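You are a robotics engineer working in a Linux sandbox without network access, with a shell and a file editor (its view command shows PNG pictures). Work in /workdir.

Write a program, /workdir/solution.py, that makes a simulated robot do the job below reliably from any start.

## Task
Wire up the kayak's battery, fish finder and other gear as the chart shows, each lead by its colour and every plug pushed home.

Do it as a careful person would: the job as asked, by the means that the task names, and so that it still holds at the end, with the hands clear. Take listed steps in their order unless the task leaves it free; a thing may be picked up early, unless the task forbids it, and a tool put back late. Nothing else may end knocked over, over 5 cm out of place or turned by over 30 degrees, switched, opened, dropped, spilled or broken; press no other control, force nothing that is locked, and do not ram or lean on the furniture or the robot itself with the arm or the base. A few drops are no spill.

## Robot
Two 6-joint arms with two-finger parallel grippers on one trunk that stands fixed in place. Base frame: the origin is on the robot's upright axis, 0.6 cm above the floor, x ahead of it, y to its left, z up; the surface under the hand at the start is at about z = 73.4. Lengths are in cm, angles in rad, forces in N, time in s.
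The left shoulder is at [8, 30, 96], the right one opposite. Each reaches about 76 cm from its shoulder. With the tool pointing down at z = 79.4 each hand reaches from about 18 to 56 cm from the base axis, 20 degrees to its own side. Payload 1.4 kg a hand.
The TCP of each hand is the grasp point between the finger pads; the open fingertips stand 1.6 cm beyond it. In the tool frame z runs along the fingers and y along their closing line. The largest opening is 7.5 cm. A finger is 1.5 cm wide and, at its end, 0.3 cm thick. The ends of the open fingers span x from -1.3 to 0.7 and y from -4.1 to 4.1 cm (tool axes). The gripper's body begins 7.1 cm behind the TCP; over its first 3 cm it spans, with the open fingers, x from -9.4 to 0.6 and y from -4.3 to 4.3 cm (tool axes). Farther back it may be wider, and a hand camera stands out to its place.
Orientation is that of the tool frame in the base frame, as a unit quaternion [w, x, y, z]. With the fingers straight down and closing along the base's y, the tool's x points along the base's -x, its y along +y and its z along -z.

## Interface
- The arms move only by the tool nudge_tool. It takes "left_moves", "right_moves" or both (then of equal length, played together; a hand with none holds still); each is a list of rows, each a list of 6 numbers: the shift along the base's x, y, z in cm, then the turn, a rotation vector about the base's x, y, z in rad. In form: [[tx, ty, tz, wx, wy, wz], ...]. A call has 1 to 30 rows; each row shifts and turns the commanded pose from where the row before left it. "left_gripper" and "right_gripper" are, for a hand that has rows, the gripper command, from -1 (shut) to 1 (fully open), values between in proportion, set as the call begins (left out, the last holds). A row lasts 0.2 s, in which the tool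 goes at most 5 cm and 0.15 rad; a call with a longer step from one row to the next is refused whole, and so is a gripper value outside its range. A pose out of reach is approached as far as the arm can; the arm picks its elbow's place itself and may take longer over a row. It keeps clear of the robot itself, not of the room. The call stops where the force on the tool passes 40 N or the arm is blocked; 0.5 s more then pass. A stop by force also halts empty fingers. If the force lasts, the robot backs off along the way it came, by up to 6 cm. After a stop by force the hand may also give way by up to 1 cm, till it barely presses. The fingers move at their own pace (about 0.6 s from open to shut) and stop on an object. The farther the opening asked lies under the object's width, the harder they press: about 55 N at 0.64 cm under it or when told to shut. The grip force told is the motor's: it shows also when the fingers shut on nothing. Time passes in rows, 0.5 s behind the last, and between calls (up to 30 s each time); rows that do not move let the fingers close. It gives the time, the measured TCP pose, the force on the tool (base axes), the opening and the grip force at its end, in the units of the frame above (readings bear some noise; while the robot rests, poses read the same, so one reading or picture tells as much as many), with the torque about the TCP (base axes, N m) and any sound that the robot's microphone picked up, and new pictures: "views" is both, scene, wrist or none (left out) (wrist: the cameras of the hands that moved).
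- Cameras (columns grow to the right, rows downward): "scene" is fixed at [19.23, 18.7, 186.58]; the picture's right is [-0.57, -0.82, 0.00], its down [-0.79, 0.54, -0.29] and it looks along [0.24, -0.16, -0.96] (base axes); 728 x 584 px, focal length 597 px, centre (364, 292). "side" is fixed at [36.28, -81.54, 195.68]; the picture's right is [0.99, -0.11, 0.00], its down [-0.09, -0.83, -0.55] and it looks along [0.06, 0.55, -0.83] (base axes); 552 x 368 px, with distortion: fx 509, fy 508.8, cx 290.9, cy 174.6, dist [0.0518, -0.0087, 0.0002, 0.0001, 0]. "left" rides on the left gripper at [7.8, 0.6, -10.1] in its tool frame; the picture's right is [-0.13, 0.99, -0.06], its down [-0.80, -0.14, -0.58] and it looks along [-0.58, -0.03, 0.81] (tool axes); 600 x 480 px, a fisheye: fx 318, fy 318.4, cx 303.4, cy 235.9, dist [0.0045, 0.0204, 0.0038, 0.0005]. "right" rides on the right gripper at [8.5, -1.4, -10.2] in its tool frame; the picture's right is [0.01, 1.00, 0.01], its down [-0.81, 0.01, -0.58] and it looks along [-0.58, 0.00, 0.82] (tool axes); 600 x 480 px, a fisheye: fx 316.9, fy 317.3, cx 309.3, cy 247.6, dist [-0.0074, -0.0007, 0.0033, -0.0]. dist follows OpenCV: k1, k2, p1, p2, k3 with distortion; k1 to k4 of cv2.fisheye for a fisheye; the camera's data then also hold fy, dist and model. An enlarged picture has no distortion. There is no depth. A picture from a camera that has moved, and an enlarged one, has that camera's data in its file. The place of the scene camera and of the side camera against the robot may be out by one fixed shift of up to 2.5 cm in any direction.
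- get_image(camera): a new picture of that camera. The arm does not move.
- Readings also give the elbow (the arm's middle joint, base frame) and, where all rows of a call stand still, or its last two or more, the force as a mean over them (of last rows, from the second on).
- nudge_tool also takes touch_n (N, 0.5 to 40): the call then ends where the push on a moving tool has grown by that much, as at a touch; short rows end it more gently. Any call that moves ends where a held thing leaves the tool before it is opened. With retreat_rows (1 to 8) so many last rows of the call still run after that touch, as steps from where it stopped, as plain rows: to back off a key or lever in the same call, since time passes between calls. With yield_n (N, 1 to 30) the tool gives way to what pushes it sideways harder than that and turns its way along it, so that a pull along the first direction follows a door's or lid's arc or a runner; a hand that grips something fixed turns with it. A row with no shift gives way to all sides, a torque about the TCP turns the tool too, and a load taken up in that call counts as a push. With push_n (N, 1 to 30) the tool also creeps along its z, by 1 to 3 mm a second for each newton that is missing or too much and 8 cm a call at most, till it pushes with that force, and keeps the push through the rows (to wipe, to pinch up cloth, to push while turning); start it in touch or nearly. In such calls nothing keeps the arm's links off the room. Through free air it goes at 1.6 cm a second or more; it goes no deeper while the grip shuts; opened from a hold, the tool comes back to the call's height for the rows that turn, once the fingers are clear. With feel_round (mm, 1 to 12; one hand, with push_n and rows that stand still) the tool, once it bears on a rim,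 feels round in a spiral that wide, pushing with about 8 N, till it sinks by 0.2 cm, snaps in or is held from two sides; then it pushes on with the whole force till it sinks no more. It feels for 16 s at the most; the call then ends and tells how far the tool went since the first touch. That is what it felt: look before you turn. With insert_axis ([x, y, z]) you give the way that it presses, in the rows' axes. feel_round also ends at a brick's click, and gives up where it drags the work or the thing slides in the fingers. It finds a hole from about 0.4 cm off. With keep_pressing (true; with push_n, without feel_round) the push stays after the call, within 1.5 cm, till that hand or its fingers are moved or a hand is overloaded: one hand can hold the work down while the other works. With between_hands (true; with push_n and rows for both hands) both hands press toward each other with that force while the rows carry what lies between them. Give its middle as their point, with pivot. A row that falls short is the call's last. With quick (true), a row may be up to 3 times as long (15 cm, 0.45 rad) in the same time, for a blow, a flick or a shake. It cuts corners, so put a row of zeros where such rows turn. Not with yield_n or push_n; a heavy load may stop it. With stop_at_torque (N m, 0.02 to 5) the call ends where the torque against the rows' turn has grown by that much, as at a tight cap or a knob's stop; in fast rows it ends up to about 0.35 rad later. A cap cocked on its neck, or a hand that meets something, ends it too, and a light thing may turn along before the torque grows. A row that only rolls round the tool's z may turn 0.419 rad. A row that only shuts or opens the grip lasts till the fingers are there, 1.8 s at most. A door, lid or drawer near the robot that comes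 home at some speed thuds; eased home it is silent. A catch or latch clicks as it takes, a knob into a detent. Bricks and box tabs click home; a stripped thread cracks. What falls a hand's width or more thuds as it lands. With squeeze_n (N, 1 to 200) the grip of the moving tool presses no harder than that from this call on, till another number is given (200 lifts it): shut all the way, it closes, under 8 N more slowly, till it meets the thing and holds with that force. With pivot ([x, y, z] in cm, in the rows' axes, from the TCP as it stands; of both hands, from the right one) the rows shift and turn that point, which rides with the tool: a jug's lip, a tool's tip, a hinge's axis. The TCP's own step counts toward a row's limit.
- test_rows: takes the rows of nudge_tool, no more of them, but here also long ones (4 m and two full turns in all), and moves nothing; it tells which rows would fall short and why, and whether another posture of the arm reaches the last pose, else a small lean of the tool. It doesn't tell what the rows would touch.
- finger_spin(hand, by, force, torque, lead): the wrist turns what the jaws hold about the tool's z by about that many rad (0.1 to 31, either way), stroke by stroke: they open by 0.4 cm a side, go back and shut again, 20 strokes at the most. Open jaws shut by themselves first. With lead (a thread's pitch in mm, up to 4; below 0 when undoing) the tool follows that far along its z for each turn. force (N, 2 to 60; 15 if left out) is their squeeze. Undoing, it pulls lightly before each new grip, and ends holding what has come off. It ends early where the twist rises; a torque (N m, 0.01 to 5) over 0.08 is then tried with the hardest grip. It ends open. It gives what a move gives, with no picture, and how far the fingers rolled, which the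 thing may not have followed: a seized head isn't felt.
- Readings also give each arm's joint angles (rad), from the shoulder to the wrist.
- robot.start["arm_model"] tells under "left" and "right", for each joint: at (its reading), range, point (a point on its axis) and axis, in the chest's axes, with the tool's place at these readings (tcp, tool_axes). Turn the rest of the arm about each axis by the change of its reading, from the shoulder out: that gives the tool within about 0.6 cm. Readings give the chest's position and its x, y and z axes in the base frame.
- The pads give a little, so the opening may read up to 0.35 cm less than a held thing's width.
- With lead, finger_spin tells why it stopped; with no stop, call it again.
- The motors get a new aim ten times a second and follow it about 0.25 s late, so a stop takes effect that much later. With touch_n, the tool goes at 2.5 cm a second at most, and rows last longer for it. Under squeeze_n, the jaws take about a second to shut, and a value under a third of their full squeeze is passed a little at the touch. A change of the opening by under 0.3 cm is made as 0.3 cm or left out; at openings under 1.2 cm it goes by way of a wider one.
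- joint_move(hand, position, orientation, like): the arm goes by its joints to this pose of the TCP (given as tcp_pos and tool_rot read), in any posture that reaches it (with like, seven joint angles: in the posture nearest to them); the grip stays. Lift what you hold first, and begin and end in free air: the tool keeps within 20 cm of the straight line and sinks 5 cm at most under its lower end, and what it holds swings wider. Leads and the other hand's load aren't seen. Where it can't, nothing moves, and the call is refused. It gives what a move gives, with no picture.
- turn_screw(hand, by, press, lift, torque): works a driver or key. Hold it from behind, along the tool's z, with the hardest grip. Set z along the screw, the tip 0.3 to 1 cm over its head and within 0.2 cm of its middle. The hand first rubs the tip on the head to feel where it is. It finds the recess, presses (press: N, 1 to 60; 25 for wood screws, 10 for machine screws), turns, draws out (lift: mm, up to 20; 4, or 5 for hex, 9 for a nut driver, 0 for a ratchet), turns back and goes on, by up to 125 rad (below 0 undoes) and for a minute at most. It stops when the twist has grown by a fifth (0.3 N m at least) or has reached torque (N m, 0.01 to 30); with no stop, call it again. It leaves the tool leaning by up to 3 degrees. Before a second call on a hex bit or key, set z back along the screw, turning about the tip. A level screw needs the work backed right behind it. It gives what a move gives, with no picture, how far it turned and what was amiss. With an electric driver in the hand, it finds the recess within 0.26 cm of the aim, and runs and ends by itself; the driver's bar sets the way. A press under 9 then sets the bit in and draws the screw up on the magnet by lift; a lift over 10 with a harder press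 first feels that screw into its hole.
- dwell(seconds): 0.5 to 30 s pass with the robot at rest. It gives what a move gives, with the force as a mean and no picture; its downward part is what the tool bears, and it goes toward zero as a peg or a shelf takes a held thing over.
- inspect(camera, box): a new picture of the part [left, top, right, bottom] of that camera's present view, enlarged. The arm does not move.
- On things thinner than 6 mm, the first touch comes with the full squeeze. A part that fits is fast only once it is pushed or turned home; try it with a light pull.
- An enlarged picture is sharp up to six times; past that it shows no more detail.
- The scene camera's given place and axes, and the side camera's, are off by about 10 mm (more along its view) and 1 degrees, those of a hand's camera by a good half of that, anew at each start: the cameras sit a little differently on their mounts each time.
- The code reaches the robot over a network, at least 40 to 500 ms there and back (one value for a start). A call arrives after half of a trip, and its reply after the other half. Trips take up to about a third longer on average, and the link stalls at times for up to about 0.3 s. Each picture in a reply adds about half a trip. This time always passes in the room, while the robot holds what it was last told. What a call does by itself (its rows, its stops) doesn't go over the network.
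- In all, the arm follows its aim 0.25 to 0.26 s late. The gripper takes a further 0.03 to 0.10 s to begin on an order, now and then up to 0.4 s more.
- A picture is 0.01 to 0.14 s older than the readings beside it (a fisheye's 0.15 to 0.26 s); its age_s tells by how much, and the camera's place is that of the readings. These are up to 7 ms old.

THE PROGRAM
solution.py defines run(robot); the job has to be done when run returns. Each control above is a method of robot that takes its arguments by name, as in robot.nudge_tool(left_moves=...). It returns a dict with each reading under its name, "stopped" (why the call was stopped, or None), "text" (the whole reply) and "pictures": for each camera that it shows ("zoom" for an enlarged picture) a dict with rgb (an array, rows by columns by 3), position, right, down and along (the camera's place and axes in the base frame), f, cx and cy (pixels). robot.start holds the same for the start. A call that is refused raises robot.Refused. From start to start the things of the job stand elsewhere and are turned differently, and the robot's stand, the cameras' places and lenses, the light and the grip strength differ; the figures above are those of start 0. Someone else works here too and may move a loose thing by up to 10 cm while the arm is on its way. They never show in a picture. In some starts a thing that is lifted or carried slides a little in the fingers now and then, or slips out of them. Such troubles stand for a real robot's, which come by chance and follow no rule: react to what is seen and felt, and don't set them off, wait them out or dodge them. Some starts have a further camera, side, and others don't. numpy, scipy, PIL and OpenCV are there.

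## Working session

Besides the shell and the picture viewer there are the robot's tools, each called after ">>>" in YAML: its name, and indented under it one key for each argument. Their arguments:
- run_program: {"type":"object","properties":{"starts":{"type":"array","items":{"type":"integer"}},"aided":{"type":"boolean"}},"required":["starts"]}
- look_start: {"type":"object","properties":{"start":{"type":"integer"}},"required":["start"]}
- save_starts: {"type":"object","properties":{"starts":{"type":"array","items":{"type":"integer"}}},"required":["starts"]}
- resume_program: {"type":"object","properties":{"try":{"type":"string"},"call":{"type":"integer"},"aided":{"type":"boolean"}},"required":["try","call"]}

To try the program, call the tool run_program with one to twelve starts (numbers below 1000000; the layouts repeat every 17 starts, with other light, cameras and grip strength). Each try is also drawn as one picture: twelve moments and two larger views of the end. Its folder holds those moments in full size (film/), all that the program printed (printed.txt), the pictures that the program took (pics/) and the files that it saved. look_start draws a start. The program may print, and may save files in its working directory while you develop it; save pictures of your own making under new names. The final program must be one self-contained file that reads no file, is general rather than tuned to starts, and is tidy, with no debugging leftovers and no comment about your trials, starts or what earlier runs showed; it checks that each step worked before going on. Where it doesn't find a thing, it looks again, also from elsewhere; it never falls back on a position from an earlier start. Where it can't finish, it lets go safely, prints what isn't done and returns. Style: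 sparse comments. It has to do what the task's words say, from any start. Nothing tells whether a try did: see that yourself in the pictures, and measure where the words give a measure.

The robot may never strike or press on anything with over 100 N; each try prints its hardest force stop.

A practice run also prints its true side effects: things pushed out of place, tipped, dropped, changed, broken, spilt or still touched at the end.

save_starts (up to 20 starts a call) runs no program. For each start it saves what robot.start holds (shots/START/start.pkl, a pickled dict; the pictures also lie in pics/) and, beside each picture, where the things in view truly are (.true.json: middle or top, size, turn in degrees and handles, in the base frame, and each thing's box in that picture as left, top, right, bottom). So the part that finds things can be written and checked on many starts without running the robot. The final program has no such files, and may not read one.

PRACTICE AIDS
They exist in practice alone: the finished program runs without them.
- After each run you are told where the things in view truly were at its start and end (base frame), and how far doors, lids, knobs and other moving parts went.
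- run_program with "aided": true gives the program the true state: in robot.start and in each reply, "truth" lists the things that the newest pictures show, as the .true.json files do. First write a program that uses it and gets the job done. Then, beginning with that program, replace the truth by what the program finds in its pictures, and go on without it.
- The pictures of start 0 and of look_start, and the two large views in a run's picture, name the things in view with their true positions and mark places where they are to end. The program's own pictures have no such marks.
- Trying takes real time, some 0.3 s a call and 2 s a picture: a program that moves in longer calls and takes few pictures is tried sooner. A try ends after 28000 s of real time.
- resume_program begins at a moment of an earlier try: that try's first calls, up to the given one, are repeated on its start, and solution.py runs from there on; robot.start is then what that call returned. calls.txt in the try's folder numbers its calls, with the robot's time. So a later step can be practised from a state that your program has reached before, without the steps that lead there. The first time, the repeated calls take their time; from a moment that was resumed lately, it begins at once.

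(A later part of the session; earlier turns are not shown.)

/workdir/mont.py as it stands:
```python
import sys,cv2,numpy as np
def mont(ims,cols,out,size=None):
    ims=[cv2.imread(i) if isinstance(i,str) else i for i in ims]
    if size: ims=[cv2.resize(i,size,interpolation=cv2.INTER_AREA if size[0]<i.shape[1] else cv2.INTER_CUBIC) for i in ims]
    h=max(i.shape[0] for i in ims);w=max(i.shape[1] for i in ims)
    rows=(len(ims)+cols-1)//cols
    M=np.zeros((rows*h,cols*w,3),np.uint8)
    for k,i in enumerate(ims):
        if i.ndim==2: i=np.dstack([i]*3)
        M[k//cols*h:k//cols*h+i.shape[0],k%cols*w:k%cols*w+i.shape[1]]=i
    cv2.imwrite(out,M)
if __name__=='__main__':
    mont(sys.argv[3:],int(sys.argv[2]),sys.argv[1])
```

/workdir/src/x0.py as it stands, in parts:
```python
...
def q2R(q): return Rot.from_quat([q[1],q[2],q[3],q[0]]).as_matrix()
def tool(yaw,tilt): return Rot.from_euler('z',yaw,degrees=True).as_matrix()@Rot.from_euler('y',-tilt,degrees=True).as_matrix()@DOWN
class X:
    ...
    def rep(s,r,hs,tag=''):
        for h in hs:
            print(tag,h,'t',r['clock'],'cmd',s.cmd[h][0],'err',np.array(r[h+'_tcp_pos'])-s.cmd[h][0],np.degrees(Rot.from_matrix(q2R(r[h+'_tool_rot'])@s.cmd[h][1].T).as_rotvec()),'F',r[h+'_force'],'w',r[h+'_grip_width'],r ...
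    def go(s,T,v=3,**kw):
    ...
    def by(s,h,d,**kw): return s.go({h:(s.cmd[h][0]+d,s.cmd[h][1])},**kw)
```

View /workdir/tmp/a.jpg

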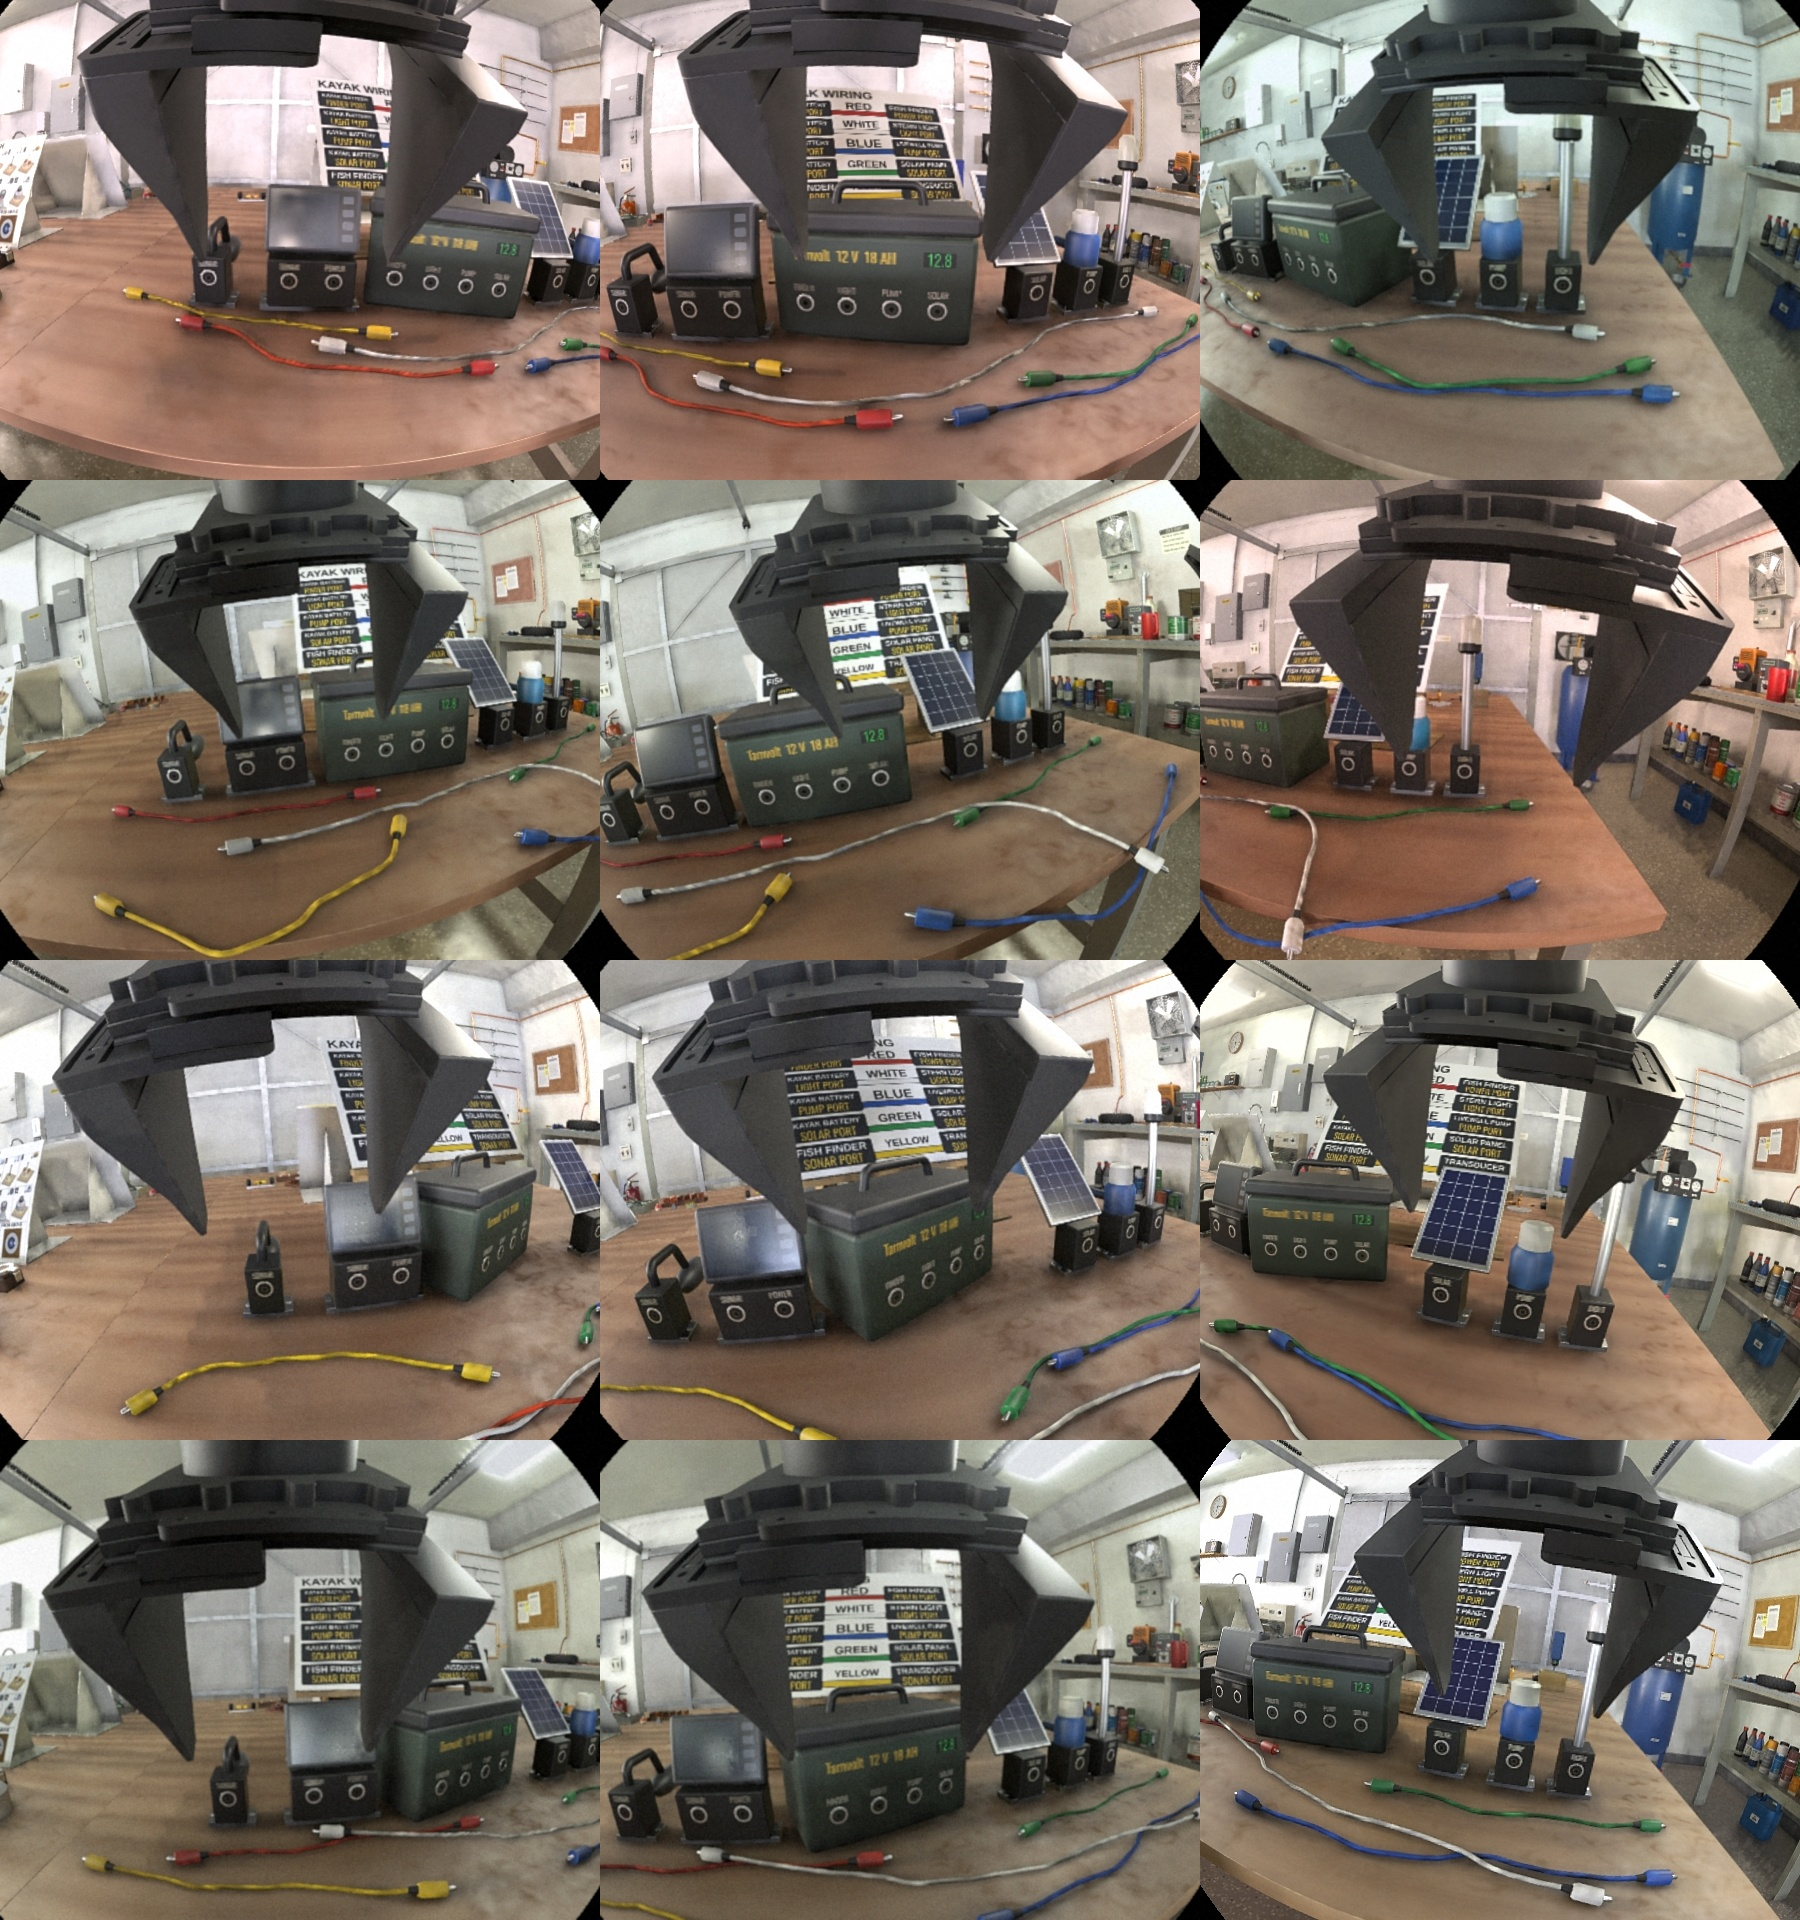

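View /workdir/tmp/b.jpg

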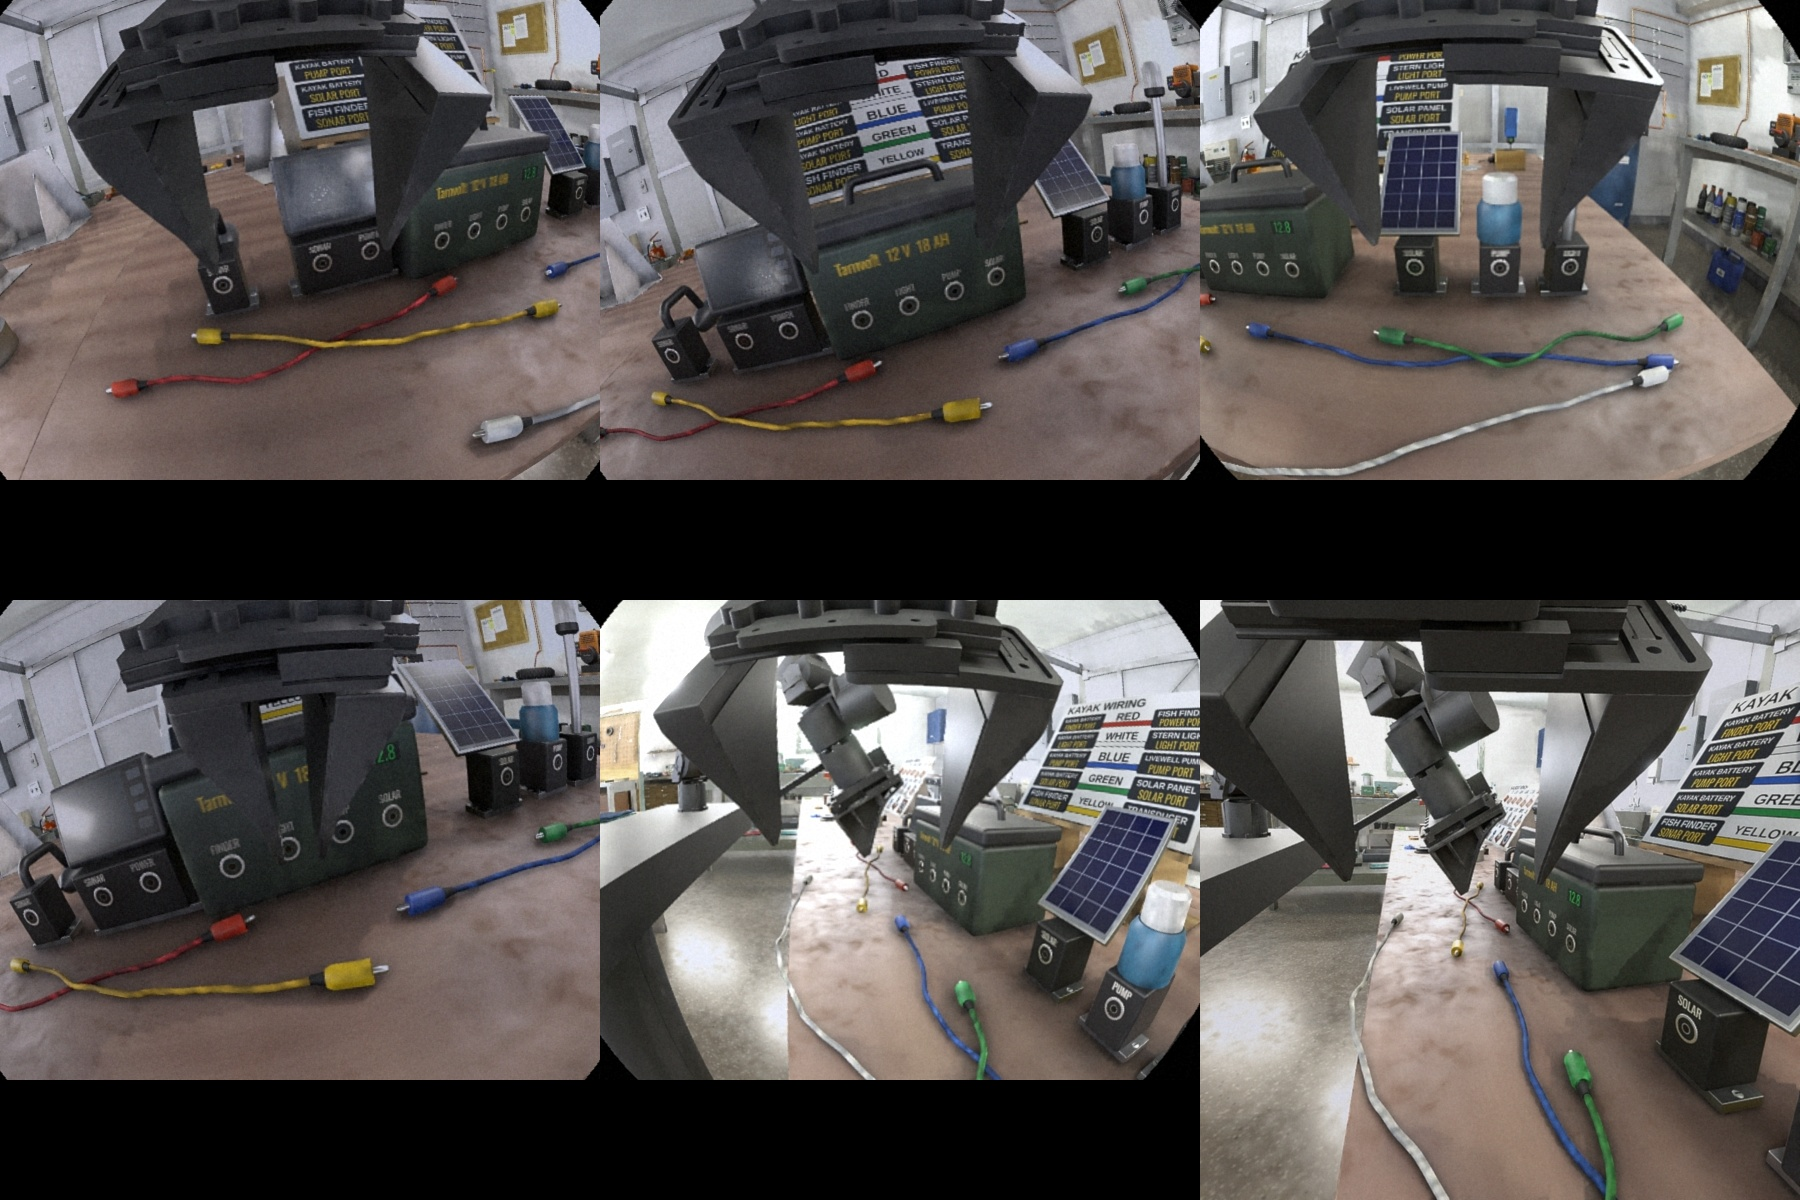

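```bash
cd /workdir; ls runs/003_start32/pics | grep png | tr '\n' ' '; for s in 17 18 32 1000 54321; do sed -n 4,5p runs/003_start$s/printed.txt | cut -c1-200; done; cat > /tmp/a.py <<'E'
import pickle,numpy as np
exec(open('src/x0.py').read())
for s in range(17):
    st=pickle.load(open(f'shots/{s}/start.pkl','rb'))
    o=''
    for h in('left','right'):
        c=st['pictures'][h];R=q2R(st[h+'_tool_rot']);p=np.array(st[h+'_tcp_pos'])
        o+=f" {R.T@(c['position']-p)} {R.T@c['along']} f{c['f']}"
    c=st['pictures']['scene']
    print(s,o,c['position'],c['f'],c.get('model'),c['rgb'].shape, 'side' in st['pictures'])
E
python3 /tmp/a.py
```

```text
000_left.png 000_right.png 000_scene.png 000_side.png 001_left.png 001_right.png 002_zoom.png 003_zoom.png 004_zoom.png 005_zoom.png 006_left.png 008_zoom.png 009_zoom.png 010_left.png 010_right.png 010_scene.png 011_zoom.png 012_zoom.png 013_zoom.png 014_zoom.png  left t 5.7 cmd [ 18.  55. 100.] err [ 12.7  -41.24  -6.49] [  7.89 -16.5  -58.47] F [0.9, -0.6, 0.5] w 7.5 0.1 q [0.723, -0.236, 0.0, 2.281, 0.567, 1.976, 0.634] None []
 right t 5.7 cmd [ 18. -55. 100.] err [10.31 23.81 -7.57] [ -8.84 -15.23  51.83] F [0.1, 0.7, -1.7] w 7.5 0.1 q [-0.038, -0.635, 0.0, 2.564, 0.567, 1.614, 0.087] None []
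 left t 9.3 cmd [ 18.  55. 100.] err [ 12.04 -38.3   -6.07] [  7.28 -15.31 -54.2 ] F [1.4, -2.8, 1.6] w 7.51 0.1 q [0.642, -0.319, 0.0, 2.318, 0.627, 1.953, 0.641] None []
 right t 9.3 cmd [ 18. -55. 100.] err [10.05 22.66 -7.18] [ -8.6  -14.78  49.97] F [0.5, 0.3, -0.6] w 7.51 0.0 q [-0.103, -0.639, 0.0, 2.546, 0.595, 1.59, 0.063] None []
 left t 10.0 cmd [ 18.  55. 100.] err [ 12.91 -41.14  -6.51] [  7.87 -16.81 -58.13] F [0.8, -1.2, 0.1] w 7.51 0.1 q [0.716, -0.234, 0.0, 2.285, 0.557, 1.976, 0.632] None []
 right t 10.0 cmd [ 18. -55. 100.] err [10.25 22.58 -7.16] [ -9.11 -15.07  49.54] F [-0.6, 1.1, -0.9] w 7.51 0.0 q [-0.101, -0.635, 0.0, 2.548, 0.583, 1.597, 0.068] None []
 left t 6.5 cmd [ 18.  55. 100.] err [ 13.11 -41.2   -6.35] [  7.95 -16.76 -58.  ] F [1.9, -2.0, -0.4] w 7.5 0.0 q [0.71, -0.229, 0.0, 2.274, 0.562, 1.972, 0.63] None []
 right t 6.5 cmd [ 18. -55. 100.] err [10.43 23.07 -7.02] [ -9.36 -15.91  50.36] F [0.7, 1.0, -1.7] w 7.5 0.1 q [-0.077, -0.642, 0.0, 2.552, 0.574, 1.604, 0.079] None []
 left t 7.3 cmd [ 18.  55. 100.] err [ 12.87 -41.15  -6.54] [  7.91 -16.61 -58.24] F [1.4, -1.3, 0.0] w 7.49 0.1 q [0.714, -0.234, 0.0, 2.285, 0.559, 1.97, 0.63] None []
 right t 7.3 cmd [ 18. -55. 100.] err [10.11 23.1  -7.29] [ -8.66 -14.9   50.56] F [0.8, -0.3, -1.2] w 7.49 0.0 q [-0.08, -0.637, 0.0, 2.552, 0.588, 1.597, 0.072] None []
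0  [  7.8    0.56 -10.16] [-0.58 -0.03  0.81] f318.0 [  8.45  -1.26 -10.23] [-0.58 -0.    0.82] f316.9 [ 19.23  18.7  186.58] 597.3 None (584, 728, 3) True
1  [ 8.26  1.08 -9.9 ] [-0.57 -0.05  0.82] f314.1 [  8.41  -0.48 -10.01] [-0.54  0.04  0.84] f333.3 [ 29.28  14.85 190.62] 623.5 None (584, 728, 3) True
2  [  8.21   0.24 -10.44] [-0.56  0.01  0.83] f323.2 [ 7.78 -0.68 -9.94] [-0.55  0.02  0.83] f317.8 [ 15.39  -5.96 188.45] 657.9 None (584, 728, 3) True
3  [  8.55   0.48 -10.02] [-0.54 -0.07  0.84] f318.4 [  8.25  -0.02 -10.14] [-0.58  0.1   0.8 ] f313.9 [ 20.97 -36.49 184.45] 573.2 None (584, 728, 3) True
4  [  7.7    0.02 -10.07] [-0.65 -0.08  0.75] f303.6 [ 7.95 -1.27 -9.97] [-0.57  0.02  0.82] f326.3 [ 24.     2.8  185.93] 587.3 None (584, 728, 3) True
5  [ 7.97  0.57 -9.92] [-0.67 -0.01  0.74] f312.1 [  8.67  -0.73 -10.21] [-0.56  0.07  0.82] f308.5 [ 28.     7.22 188.78] 642.4 None (584, 728, 3) True
6  [  7.82   0.82 -10.08] [-0.64 -0.05  0.76] f317.3 [  8.4   -0.86 -10.29] [-0.63  0.08  0.78] f295.9 [ 26.27 -19.66 190.19] 667.6 None (584, 728, 3) True
7  [  8.34   1.03 -10.01] [-0.56 -0.04  0.83] f299.2 [  8.42  -0.25 -10.14] [-0.61  0.1   0.79] f293.2 [ 29.31  -4.16 184.78] 652.8 None (584, 728, 3) True
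8  [  8.36   1.01 -10.31] [-0.61 -0.08  0.79] f293.4 [ 8.01 -0.52 -9.91] [-0.65  0.08  0.76] f306.3 [ 25.07  10.26 187.71] 651.3 None (584, 728, 3) True
9  [  8.12   1.11 -10.4 ] [-0.67  0.    0.75] f306.0 [  8.54  -0.02 -10.43] [-0.57  0.07  0.82] f313.8 [ 10.1  -14.72 188.51] 609.6 None (584, 728, 3) True
10  [ 7.6   0.67 -9.94] [-0.66 -0.01  0.75] f307.0 [  7.91  -0.27 -10.29] [-0.65  0.06  0.75] f319.2 [  2.28 -25.14 218.92] 802.3 None (584, 728, 3) True
11  [  7.86   0.75 -10.26] [-0.65 -0.12  0.75] f319.3 [  8.54  -0.48 -10.44] [-0.66  0.06  0.75] f314.3 [ 15.14  -3.46 192.33] 649.6 None (584, 728, 3) True
12  [  8.31   1.01 -10.03] [-0.63 -0.05  0.78] f326.8 [  7.74  -0.58 -10.07] [-0.6   0.02  0.8 ] f293.8 [ 29.56   9.68 187.85] 628.1 None (584, 728, 3) True
13  [  8.61   0.46 -10.14] [-0.61 -0.1   0.79] f339.4 [  8.13  -1.24 -10.19] [-0.66  0.11  0.74] f322.3 [ 27.     8.11 187.15] 593.9 None (584, 728, 3) True
14  [  8.58   0.1  -10.09] [-0.65 -0.13  0.75] f329.8 [  7.81  -0.41 -10.32] [-0.65  0.07  0.75] f286.5 [ 27.56  11.57 191.56] 595.1 None (584, 728, 3) True
15  [ 8.31  0.63 -9.93] [-0.62 -0.01  0.78] f322.4 [  8.32  -0.06 -10.03] [-0.68  0.04  0.73] f311.8 [ 26.63 -18.57 189.49] 631.4 None (584, 728, 3) True
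16  [  7.94  -0.03 -10.1 ] [-0.54 -0.11  0.84] f296.3 [ 8.22 -0.85 -9.91] [-0.55 -0.    0.83] f306.4 [ 14.59  15.31 183.68] 647.4 None (584, 728, 3) True
```

```bash
cd /workdir; python3 - <<'E'
s=open('src/x0.py').read()
s=s.replace("('left','right','chest','text'","('left_','right_','left joints','right joints','chest','text'")
open('src/x0.py','w').write(s)
E
cat src/x0.py - > solution.py <<'E'
def run(robot):
    x=X(robot); L=[]
    def keep(r,tag): L.append((tag,r)); return r
    keep(x.go({'left':([40,10,84],tool(0,40)),'right':([37,-12,87],tool(90,50))},views='wrist',left_gripper=-0.6),'side')
    keep(robot.inspect(camera='right',box=[200,150,420,370]),'z')
    keep(robot.inspect(camera='right',box=[100,100,500,480]),'z')
    keep(robot.inspect(camera='left',box=[220,150,380,310]),'z')
    for d in [(0,0,0)]*2+[(0,.1,0)]*5+[(0,-.1,0)]*6+[(0,0,.1)]*5+[(0,0,-.1)]*6+[(.1,0,0)]*5+[(-.1,0,0)]*5:
        x.by('left',d)
    x.by('left',(0,0,0),left_gripper=-1)
    x.by('left',(-3,3,-6))
    keep(robot.inspect(camera='left',box=[220,150,380,310]),'z')
    keep(robot.inspect(camera='right',box=[100,50,420,370]),'z')
    r=x.by('left',(0,0,-5),v=0.25,touch_n=3); print(r['text'])
    keep(robot.inspect(camera='right',box=[100,50,420,370]),'z')
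    x.by('left',(0,0,0))
    x.by('left',(0,0,5))
    r=x.go({'right':([20,-40,90],tool(0,40))}); print(r['text'])
    x.by('right',(0,0,0))
    x.by('right',(5,0,0))
    print(' '*3000)
E
```

```text
(no output)
```

>>> run_program:
  starts: [0]
  aided: true

```text
start 0: the program ran to its end; ended at 56 s after 49 calls; force stops 0; side effects: none; picture: runs/004_start0/film.png
truly, at the start (base frame, cm): white lead middle [32.9, -9.7, 73.6]; white plug middle [31.4, 19.4, 74.1], turned -4.0 degrees; white plug middle [40.8, -38.2, 74.1], turned -11.0 degrees; blue lead middle [44.2, -19.4, 73.7]; blue plug middle [44.4, 1.1, 74.1], turned 11.0 degrees; blue plug middle [42.5, -39.6, 74.1], turned -156.0 degrees; yellow lead middle [43.6, 24.0, 73.9]; yellow plug middle [48.4, 39.8, 74.1], turned -112.0 degrees; yellow plug middle [40.0, 7.9, 74.1], turned -18.0 degrees; green lead middle [46.0, -29.3, 73.9]; green plug middle [46.6, -14.4, 74.1], turned -102.0 degrees; green plug middle [48.2, -44.0, 74.1], turned -109.0 degrees; red lead middle [44.3, 31.5, 73.7]; red plug middle [42.8, 47.8, 74.1], turned -84.0 degrees; red plug middle [47.8, 15.4, 74.1], turned 6.0 degrees; kayak battery middle [58.0, 7.6, 82.0], turned -85.0 degrees
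truly, at the end (base frame, cm): white lead middle [32.9, -9.7, 73.6]; white plug middle [31.4, 19.4, 74.1], turned -4.0 degrees; white plug middle [40.8, -38.2, 74.1], turned -11.0 degrees; blue lead middle [44.2, -19.4, 73.7]; blue plug middle [44.4, 1.1, 74.1], turned 11.0 degrees; blue plug middle [42.5, -39.6, 74.1], turned -156.0 degrees; yellow lead middle [43.6, 24.0, 73.9]; yellow plug middle [48.4, 39.8, 74.1], turned -112.0 degrees; yellow plug middle [40.0, 7.9, 74.1], turned -18.0 degrees; green lead middle [46.0, -29.3, 73.9]; green plug middle [46.6, -14.4, 74.1], turned -102.0 degrees; green plug middle [48.2, -44.0, 74.1], turned -109.0 degrees; red lead middle [44.3, 31.5, 73.7]; red plug middle [42.8, 47.8, 74.1], turned -84.0 degrees; red plug middle [47.8, 15.4, 74.1], turned 6.0 degrees; kayak battery middle [58.0, 7.6, 82.0], turned -85.0 degrees
```

```bash
cd /workdir; P=$(ls -d runs/*|tail -1); ls $P/pics | grep png | tr '\n' ' '; grep -v -e '^left_' -e '^right_' $P/printed.txt | sed 's/ w [0-9.]* [0-9.]* q/ q/' | cut -c1-330; python3 -c "
from mont import *
import glob
mont([cv2.imread(f)[::-1,::-1] for f in sorted(glob.glob('$P/pics/*zoom.png'))],3,'tmp/a.jpg')"
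```

```text
000_left.png 000_right.png 000_scene.png 000_side.png 001_left.png 001_right.png 002_zoom.png 003_zoom.png 004_zoom.png 049_zoom.png 050_zoom.png 053_zoom.png  left t 3.7 cmd [40. 10. 84.] err [ 0.09 -0.03  0.56] [-0.61 -0.35 -0.34] F [0.1, -1.0, 0.4] q [0.639, 0.267, 0.0, 2.194, 0.075, 1.955, 0.515] None []
 right t 3.7 cmd [ 37. -12.  87.] err [ 0.2  -0.27  0.14] [-0.42 -0.17 -0.97] F [0.2, 0.0, 1.3] q [0.251, 0.243, 0.0, 2.121, 0.476, 0.747, -1.173] None []
 left t 6.4 cmd [40. 10. 84.] err [ 0.04 -0.07  0.54] [-0.43 -0.35 -0.16] F [0.4, 0.4, 0.7] q [0.642, 0.269, 0.0, 2.196, 0.077, 1.963, 0.52] None []
 left t 7.4 cmd [40. 10. 84.] err [ 0.04 -0.07  0.54] [-0.43 -0.35 -0.16] F [0.3, 1.0, 0.3] q [0.642, 0.269, 0.0, 2.196, 0.077, 1.963, 0.52] None []
 left t 8.5 cmd [40.  10.1 84. ] err [ 0.04 -0.12  0.51] [-0.47 -0.35 -0.05] F [0.0, 0.0, 1.1] q [0.642, 0.269, 0.0, 2.197, 0.073, 1.963, 0.518] None []
 left t 9.5 cmd [40.  10.2 84. ] err [ 0.03 -0.18  0.47] [-0.47 -0.35 -0.05] F [-0.4, 0.1, 1.3] q [0.641, 0.269, 0.0, 2.199, 0.072, 1.963, 0.518] None []
 left t 10.5 cmd [40.  10.3 84. ] err [ 0.05 -0.19  0.45] [-0.47 -0.39 -0.05] F [-0.2, 0.8, 0.6] q [0.639, 0.267, 0.0, 2.199, 0.072, 1.962, 0.518] None []
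 left t 11.6 cmd [40.  10.4 84. ] err [ 0.05 -0.16  0.36] [-0.51 -0.39  0.06] F [1.0, -1.0, 0.7] q [0.637, 0.267, 0.0, 2.204, 0.066, 1.962, 0.518] None []
 left t 12.6 cmd [40.  10.5 84. ] err [ 0.05 -0.17  0.35] [-0.29 -0.39  0.14] F [-0.1, -0.9, -0.8] q [0.634, 0.267, 0.0, 2.206, 0.066, 1.962, 0.515] None []
 left t 13.6 cmd [40.  10.4 84. ] err [-0.02 -0.04  0.28] [-0.29 -0.35  0.14] F [-0.7, 0.1, 1.2] q [0.635, 0.267, 0.0, 2.208, 0.065, 1.962, 0.517] None []
 left t 14.6 cmd [40.  10.3 84. ] err [-0.05  0.    0.25] [-0.25 -0.24  0.03] F [-1.1, 1.1, 0.5] q [0.637, 0.269, 0.0, 2.208, 0.065, 1.962, 0.517] None []
 left t 15.6 cmd [40.  10.2 84. ] err [-0.05  0.09  0.25] [-0.25 -0.24  0.03] F [-0.5, 1.2, 0.4] q [0.637, 0.269, 0.0, 2.208, 0.065, 1.962, 0.517] None []
 left t 16.6 cmd [40.  10.1 84. ] err [-0.1   0.16  0.14] [-0.22 -0.24 -0.08] F [-0.3, 1.5, 0.9] q [0.639, 0.272, 0.0, 2.208, 0.065, 1.962, 0.517] None []
 left t 17.7 cmd [40. 10. 84.] err [-0.14  0.22  0.02] [-0.18  0.01 -0.19] F [-1.0, 1.7, 1.3] q [0.639, 0.274, 0.0, 2.208, 0.065, 1.963, 0.518] None []
 left t 18.7 cmd [40.   9.9 84. ] err [-0.16  0.27  0.03] [-0.18 -0.13 -0.19] F [-1.5, 1.2, -0.1] q [0.641, 0.274, 0.0, 2.206, 0.065, 1.963, 0.518] None []
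 left t 19.7 cmd [40.   9.9 84.1] err [-0.13  0.24 -0.01] [-0.11 -0.13 -0.04] F [-0.6, 1.3, 0.1] q [0.641, 0.274, 0.0, 2.206, 0.066, 1.963, 0.518] None []
 left t 20.8 cmd [40.   9.9 84.2] err [-0.09  0.21 -0.06] [-0.22 -0.13 -0.08] F [-0.1, 1.6, -0.5] q [0.642, 0.274, 0.0, 2.203, 0.068, 1.963, 0.518] None []
 left t 21.8 cmd [40.   9.9 84.3] err [-0.09  0.21 -0.13] [-0.18  0.01 -0.19] F [-1.0, 1.7, -0.2] q [0.641, 0.274, 0.0, 2.201, 0.073, 1.963, 0.518] None []
 left t 22.8 cmd [40.   9.9 84.4] err [-0.09  0.21 -0.16] [-0.07  0.12 -0.15] F [-0.5, 0.8, -0.1] q [0.641, 0.274, 0.0, 2.197, 0.08, 1.963, 0.518] None []
 left t 23.8 cmd [40.   9.9 84.5] err [-0.16  0.29 -0.27] [ 0.04  0.38 -0.11] F [-0.3, 0.7, -0.7] q [0.641, 0.274, 0.0, 2.196, 0.086, 1.963, 0.518] None []
 left t 24.9 cmd [40.   9.9 84.4] err [-0.16  0.29 -0.19] [ 0.04  0.38 -0.11] F [-0.5, 0.0, 0.5] q [0.641, 0.274, 0.0, 2.196, 0.086, 1.963, 0.518] None []
 left t 25.9 cmd [40.   9.9 84.3] err [-0.16  0.29 -0.1 ] [ 0.15  0.38 -0.07] F [-1.1, 0.1, 0.1] q [0.641, 0.274, 0.0, 2.196, 0.086, 1.963, 0.518] None []
 left t 26.9 cmd [40.   9.9 84.2] err [-0.16  0.29 -0.01] [ 0.15  0.38 -0.07] F [-0.3, 1.1, 0.4] q [0.641, 0.274, 0.0, 2.196, 0.086, 1.963, 0.518] None []
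 left t 28.0 cmd [40.   9.9 84.1] err [-0.15  0.26  0.07] [ 0.04  0.38 -0.11] F [-1.1, 0.5, 0.4] q [0.641, 0.276, 0.0, 2.196, 0.082, 1.963, 0.518] None []
 left t 29.0 cmd [40.   9.9 84. ] err [-0.13  0.25  0.07] [ 0.04  0.38 -0.11] F [-0.3, 0.9, 0.2] q [0.642, 0.279, 0.0, 2.196, 0.079, 1.963, 0.518] None []
 left t 30.0 cmd [40.   9.9 83.9] err [-0.1   0.21  0.09] [ 0.04  0.38 -0.11] F [-0.5, 2.6, 0.5] q [0.642, 0.281, 0.0, 2.196, 0.075, 1.963, 0.518] None []
 left t 31.0 cmd [40.1  9.9 83.9] err [-0.2   0.21  0.09] [ 0.04  0.38 -0.11] F [-0.4, 0.4, 0.8] q [0.642, 0.281, 0.0, 2.196, 0.075, 1.963, 0.518] None []
 left t 32.1 cmd [40.2  9.9 83.9] err [-0.28  0.23  0.09] [ 0.04  0.38 -0.11] F [-1.0, 1.1, 0.3] q [0.641, 0.281, 0.0, 2.197, 0.075, 1.963, 0.518] None []
 left t 33.1 cmd [40.3  9.9 83.9] err [-0.42  0.26 -0.03] [ 0.29  0.38 -0.14] F [-1.2, 0.7, -0.3] q [0.641, 0.286, 0.0, 2.197, 0.075, 1.963, 0.518] None []
 left t 34.1 cmd [40.4  9.9 83.9] err [-0.46  0.24 -0.06] [ 0.25  0.38 -0.03] F [-0.1, 0.4, -0.1] q [0.639, 0.288, 0.0, 2.194, 0.075, 1.963, 0.518] None []
 left t 35.2 cmd [40.5  9.9 83.9] err [-0.45  0.25  0.01] [0.11 0.38 0.04] F [-1.6, 0.8, -0.1] q [0.639, 0.288, 0.0, 2.192, 0.075, 1.963, 0.518] None []
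 left t 36.2 cmd [40.4  9.9 83.9] err [-0.32  0.18 -0.05] [ 0.15  0.38 -0.07] F [-0.3, 0.3, 0.5] q [0.639, 0.291, 0.0, 2.189, 0.075, 1.963, 0.518] None []
 left t 37.2 cmd [40.3  9.9 83.9] err [-0.23  0.13 -0.04] [ 0.04  0.38 -0.11] F [-0.1, 0.6, -0.1] q [0.641, 0.291, 0.0, 2.189, 0.073, 1.963, 0.518] None []
 left t 38.2 cmd [40.2  9.9 83.9] err [-0.13  0.1  -0.02] [0.11 0.38 0.04] F [-0.1, 0.3, 0.5] q [0.642, 0.291, 0.0, 2.189, 0.075, 1.963, 0.52] None []
 left t 39.3 cmd [40.1  9.9 83.9] err [-0.01  0.11  0.  ] [0.11 0.23 0.04] F [1.2, -0.6, 0.9] q [0.641, 0.29, 0.0, 2.189, 0.073, 1.963, 0.518] None []
 left t 40.3 cmd [40.   9.9 83.9] err [ 0.07  0.09 -0.01] [0.11 0.23 0.04] F [1.6, 0.3, 0.3] q [0.642, 0.291, 0.0, 2.189, 0.075, 1.963, 0.52] None []
 left t 41.5 cmd [40.   9.9 83.9] err [ 0.07  0.11 -0.04] [ 0.04  0.23 -0.11] F [1.2, -0.4, 0.3] q [0.641, 0.29, 0.0, 2.192, 0.07, 1.963, 0.518] None []
 left t 43.0 cmd [37.  12.9 77.9] err [ 0.16 -0.2   0.46] [-0.33 -0.6   0.24] F [-0.5, -1.0, 0.2] q [0.63, 0.346, 0.0, 2.443, -0.255, 1.963, 0.513] None []
 left t 47.0 cmd [37.  12.9 72.9] err [ 0.21 -0.22  3.19] [-0.19 -0.6   0.18] F [-2.3, 0.4, 3.5] q [0.63, 0.44, 0.0, 2.452, -0.356, 1.963, 0.511] stopped in row 11 (left hand): the force on the tool changed by as much as was asked; the commanded pose now lies on the row's line, as far along as the tool got []
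clock: 47.0
left joints allow a turn about the tool's z of: [2.618, -1.571]
chest position: [-0.01, -0.01, 96.0]
chest axes: [[1.0, 0.0, 0.0001], [0.0, 1.0, 0.0], [-0.0001, 0.0, 1.0]]
stopped in row 11 (left hand): the force on the tool changed by as much as was asked; the commanded pose now lies on the row's line, as far along as the tool got
 left t 48.4 cmd [37.  12.9 72.9] err [ 0.21 -0.23  3.19] [-0.19 -0.6   0.18] F [-2.0, 0.4, 3.7] q [0.63, 0.44, 0.0, 2.452, -0.356, 1.963, 0.511] None []
 left t 49.7 cmd [37.  12.9 77.9] err [-0.21  0.03  2.34] [0.32 0.23 0.12] F [0.1, 0.6, -1.0] q [0.63, 0.267, 0.0, 2.426, -0.143, 1.962, 0.51] None []
 right t 53.5 cmd [ 20. -40.  90.] err [ 0.32  0.14 -0.12] [ 0.05  0.27 -0.47] F [-0.2, -0.8, -0.3] q [-0.946, -0.759, 0.0, 2.69, 0.754, 1.03, -0.81] None []
clock: 53.5
right joints allow a turn about the tool's z of: [0.349, -1.222]
chest position: [0.0, -0.01, 96.0]
chest axes: [[1.0, 0.0, 0.0], [0.0, 1.0, 0.0], [0.0, 0.0, 1.0]]
 right t 54.6 cmd [ 20. -40.  90.] err [ 0.29  0.11 -0.13] [ 0.09  0.38 -0.58] F [0.6, 1.0, -0.3] q [-0.946, -0.759, 0.0, 2.69, 0.756, 1.031, -0.808] None []
 right t 55.8 cmd [ 25. -40.  90.] err [-0.13  0.15 -0.26] [ 0.27  0.99 -0.75] F [-1.5, 0.3, -0.5] q [-0.695, -0.606, 0.0, 2.656, 0.532, 1.159, -0.56] None []
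                                                                                                                                                                                                                                                                                                                                          
```

View /workdir/tmp/a.jpg

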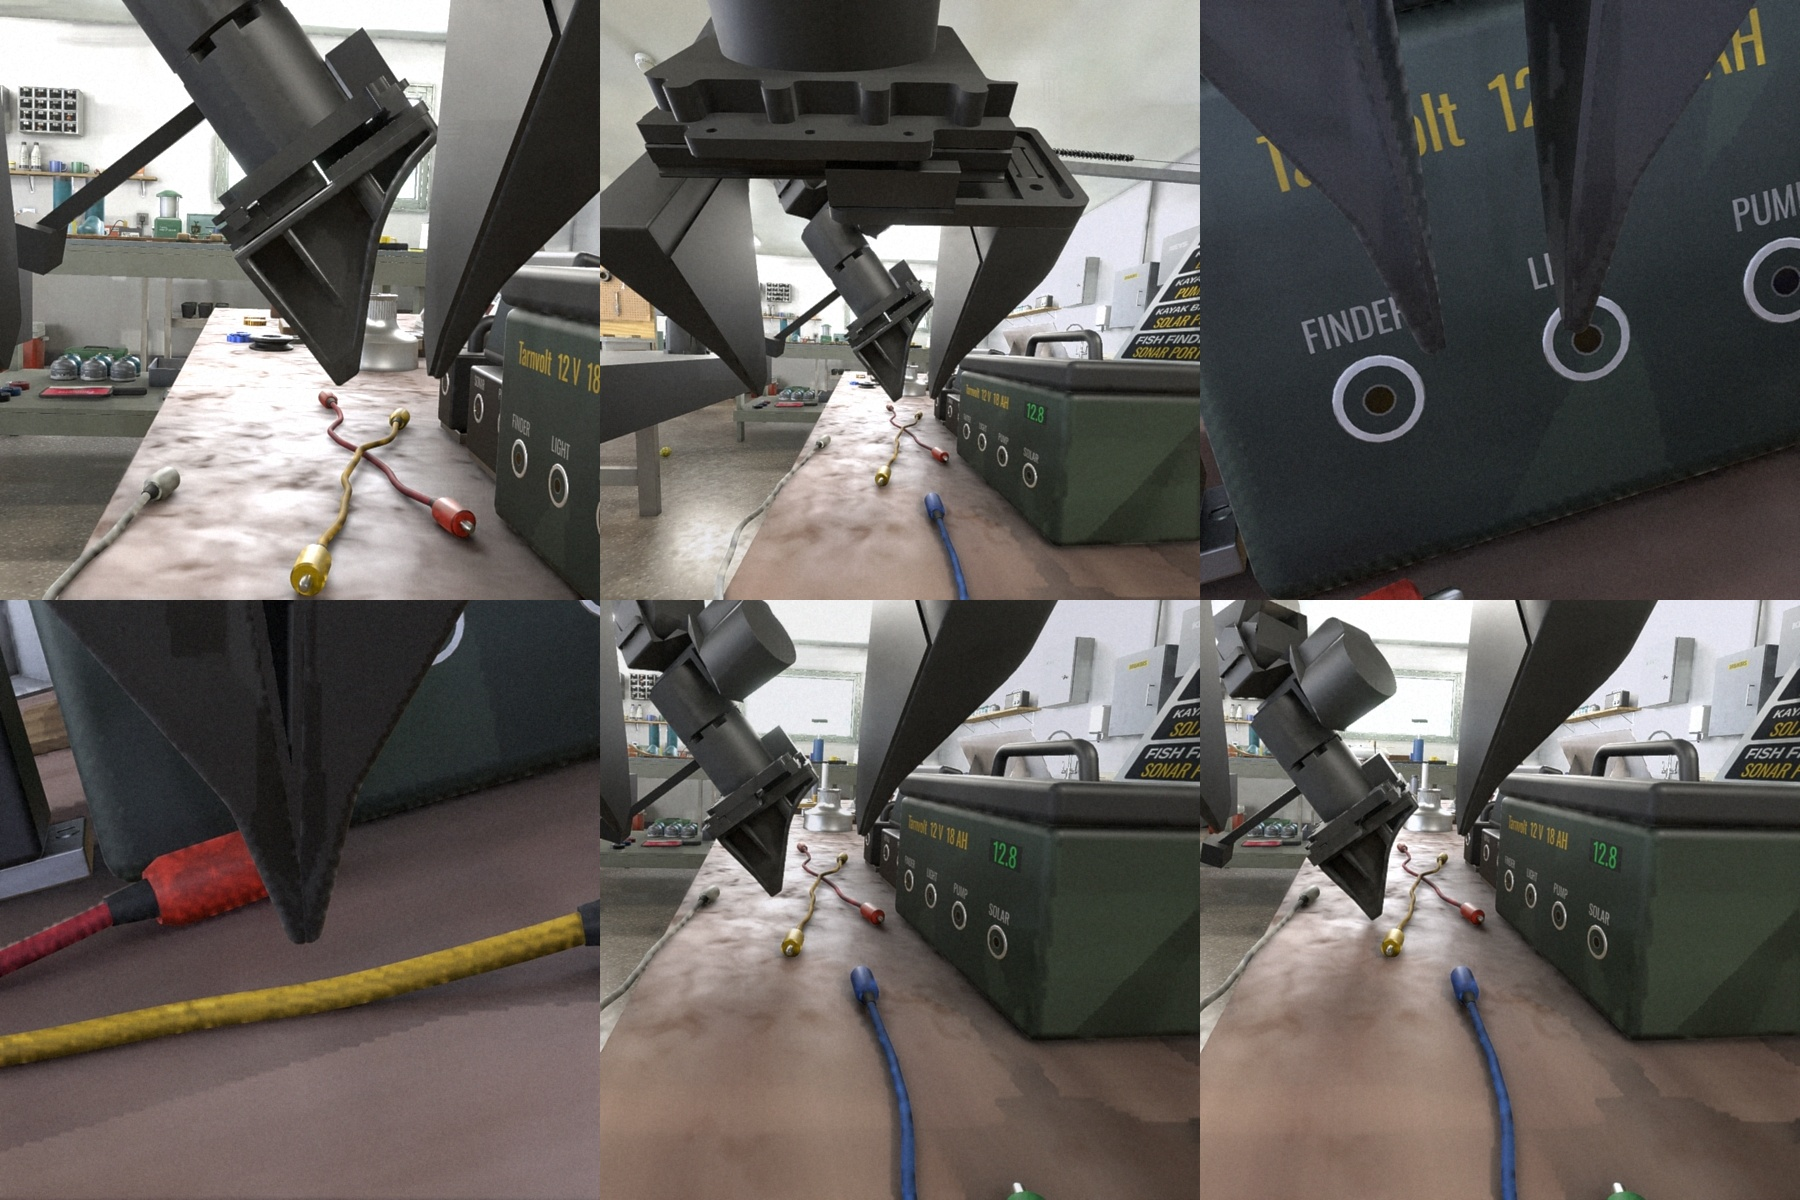

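```bash
cd /workdir; df -h . | tail -1; cat >> src/x0.py <<'E'
def rot(v): return Rot.from_rotvec(v).as_matrix()
class Kin:
    def __init__(s,st,h):
        m=st['arm_model'][h]; k=[0,1,3,4,5,6]; s.k=k
        s.at=np.array(m['at'])[k]; s.pt=np.array(m['point'])[k]+st['chest position']; s.ax=np.array(m['axis'])[k]; s.ax/=np.linalg.norm(s.ax,axis=1)[:,None]
        s.rng=np.array(m['range'])[k]; s.p=np.array(m['tcp'])+st['chest position']; s.R=Rot.from_matrix(np.array(m['tool_axes']).T).as_matrix()
    def fk(s,q,full=False):
        R=np.eye(3);t=np.zeros(3);P=[];A=[]
        for i in range(6):
            P.append(R@s.pt[i]+t);A.append(R@s.ax[i])
            r=cv2.Rodrigues(s.ax[i]*(q[i]-s.at[i]))[0]; t=t+R@(s.pt[i]-r@s.pt[i]); R=R@r
        p=R@s.p+t
        if full:
            P=np.array(P);A=np.array(A)
            return p,R@s.R,np.r_[np.cross(A,p-P).T,A.T],P,A
        return p,R@s.R
    def ik(s,p,R,q):
        q=np.array(q,float)
        for i in range(40):
            a,B,J,_,_=s.fk(q,True); e=np.r_[(p-a)/20,Rot.from_matrix(R@B.T).as_rotvec()]; J[:3]/=20
            if np.abs(e).max()<1e-5: return q
            d=np.linalg.solve(J.T@J+1e-4*np.eye(6),J.T@e); q=np.clip(q+d/max(1,np.abs(d).max()/.4),*s.rng.T)
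E
cat src/x0.py - > solution.py <<'E'
def run(robot):
    x=X(robot); L=[robot.start]
    rng=np.random.default_rng(1)
    def ok(h,p,R):
        d=np.array(p)-x.cmd[h][0]; w=Rot.from_matrix(R@x.cmd[h][1].T).as_rotvec()
        t=robot.test_rows(**{h+'_moves':[list(np.r_[d,w])]})['text']
        print(h,np.array(p),t)
        return 'fall short' not in t
    for h,sg in(('left',1),('right',-1)):
        o='right' if h=='left' else 'left'
        x.go({o:([30,-sg*45,95],tool(-sg*30,30))})
        P=[(30,28,92,0,40),(36,28,82,0,45),(38,40,80,0,45),(38,40,80,-25,45),(38,40,90,25,45),(38,42,82,70,42),(36,42,82,100,42),(34,20,82,80,42),(36,20,82,30,42),(36,20,86,0,10),(36,5,86,0,10),(36,5,80,0,45),(36,5,80,25,45),(36,-10,82,0,45),(36,-10,82,-40,45),(36,-5,82,-85,42),(30,10,82,-90,42),(36,25,82,-70,42),(36,25,98,-30,42),(45,15,100,0,25),(36,15,100,0,55),(36,15,90,0,45),(36,15,82,0,45),(36,15,90,0,45),(36,20,90,0,45),(36,15,90,0,45),(36,10,90,0,45),(36,15,90,0,45),(30,28,92,0,40)]
        for a,b,c,yaw,t in P:
            p=[a,sg*b,c];R=tool(sg*yaw,t)
            if ok(h,p,R):
                x.go({h:(p,R)})
                r=robot.get_image(camera=h); r2=dict(x.last); r2['pictures']=r['pictures']; r2['cmd']=x.cmd[h]; r2['keys']=list(r); r2['again']={k:v for k,v in r.items() if k!='pictures'}; L.append(r2)
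    pickle.dump(L,open('L.pkl','wb'))
    print(' '*3000)
E
```

```text
/dev/vda        252G  1.6G   80G   2% /
```

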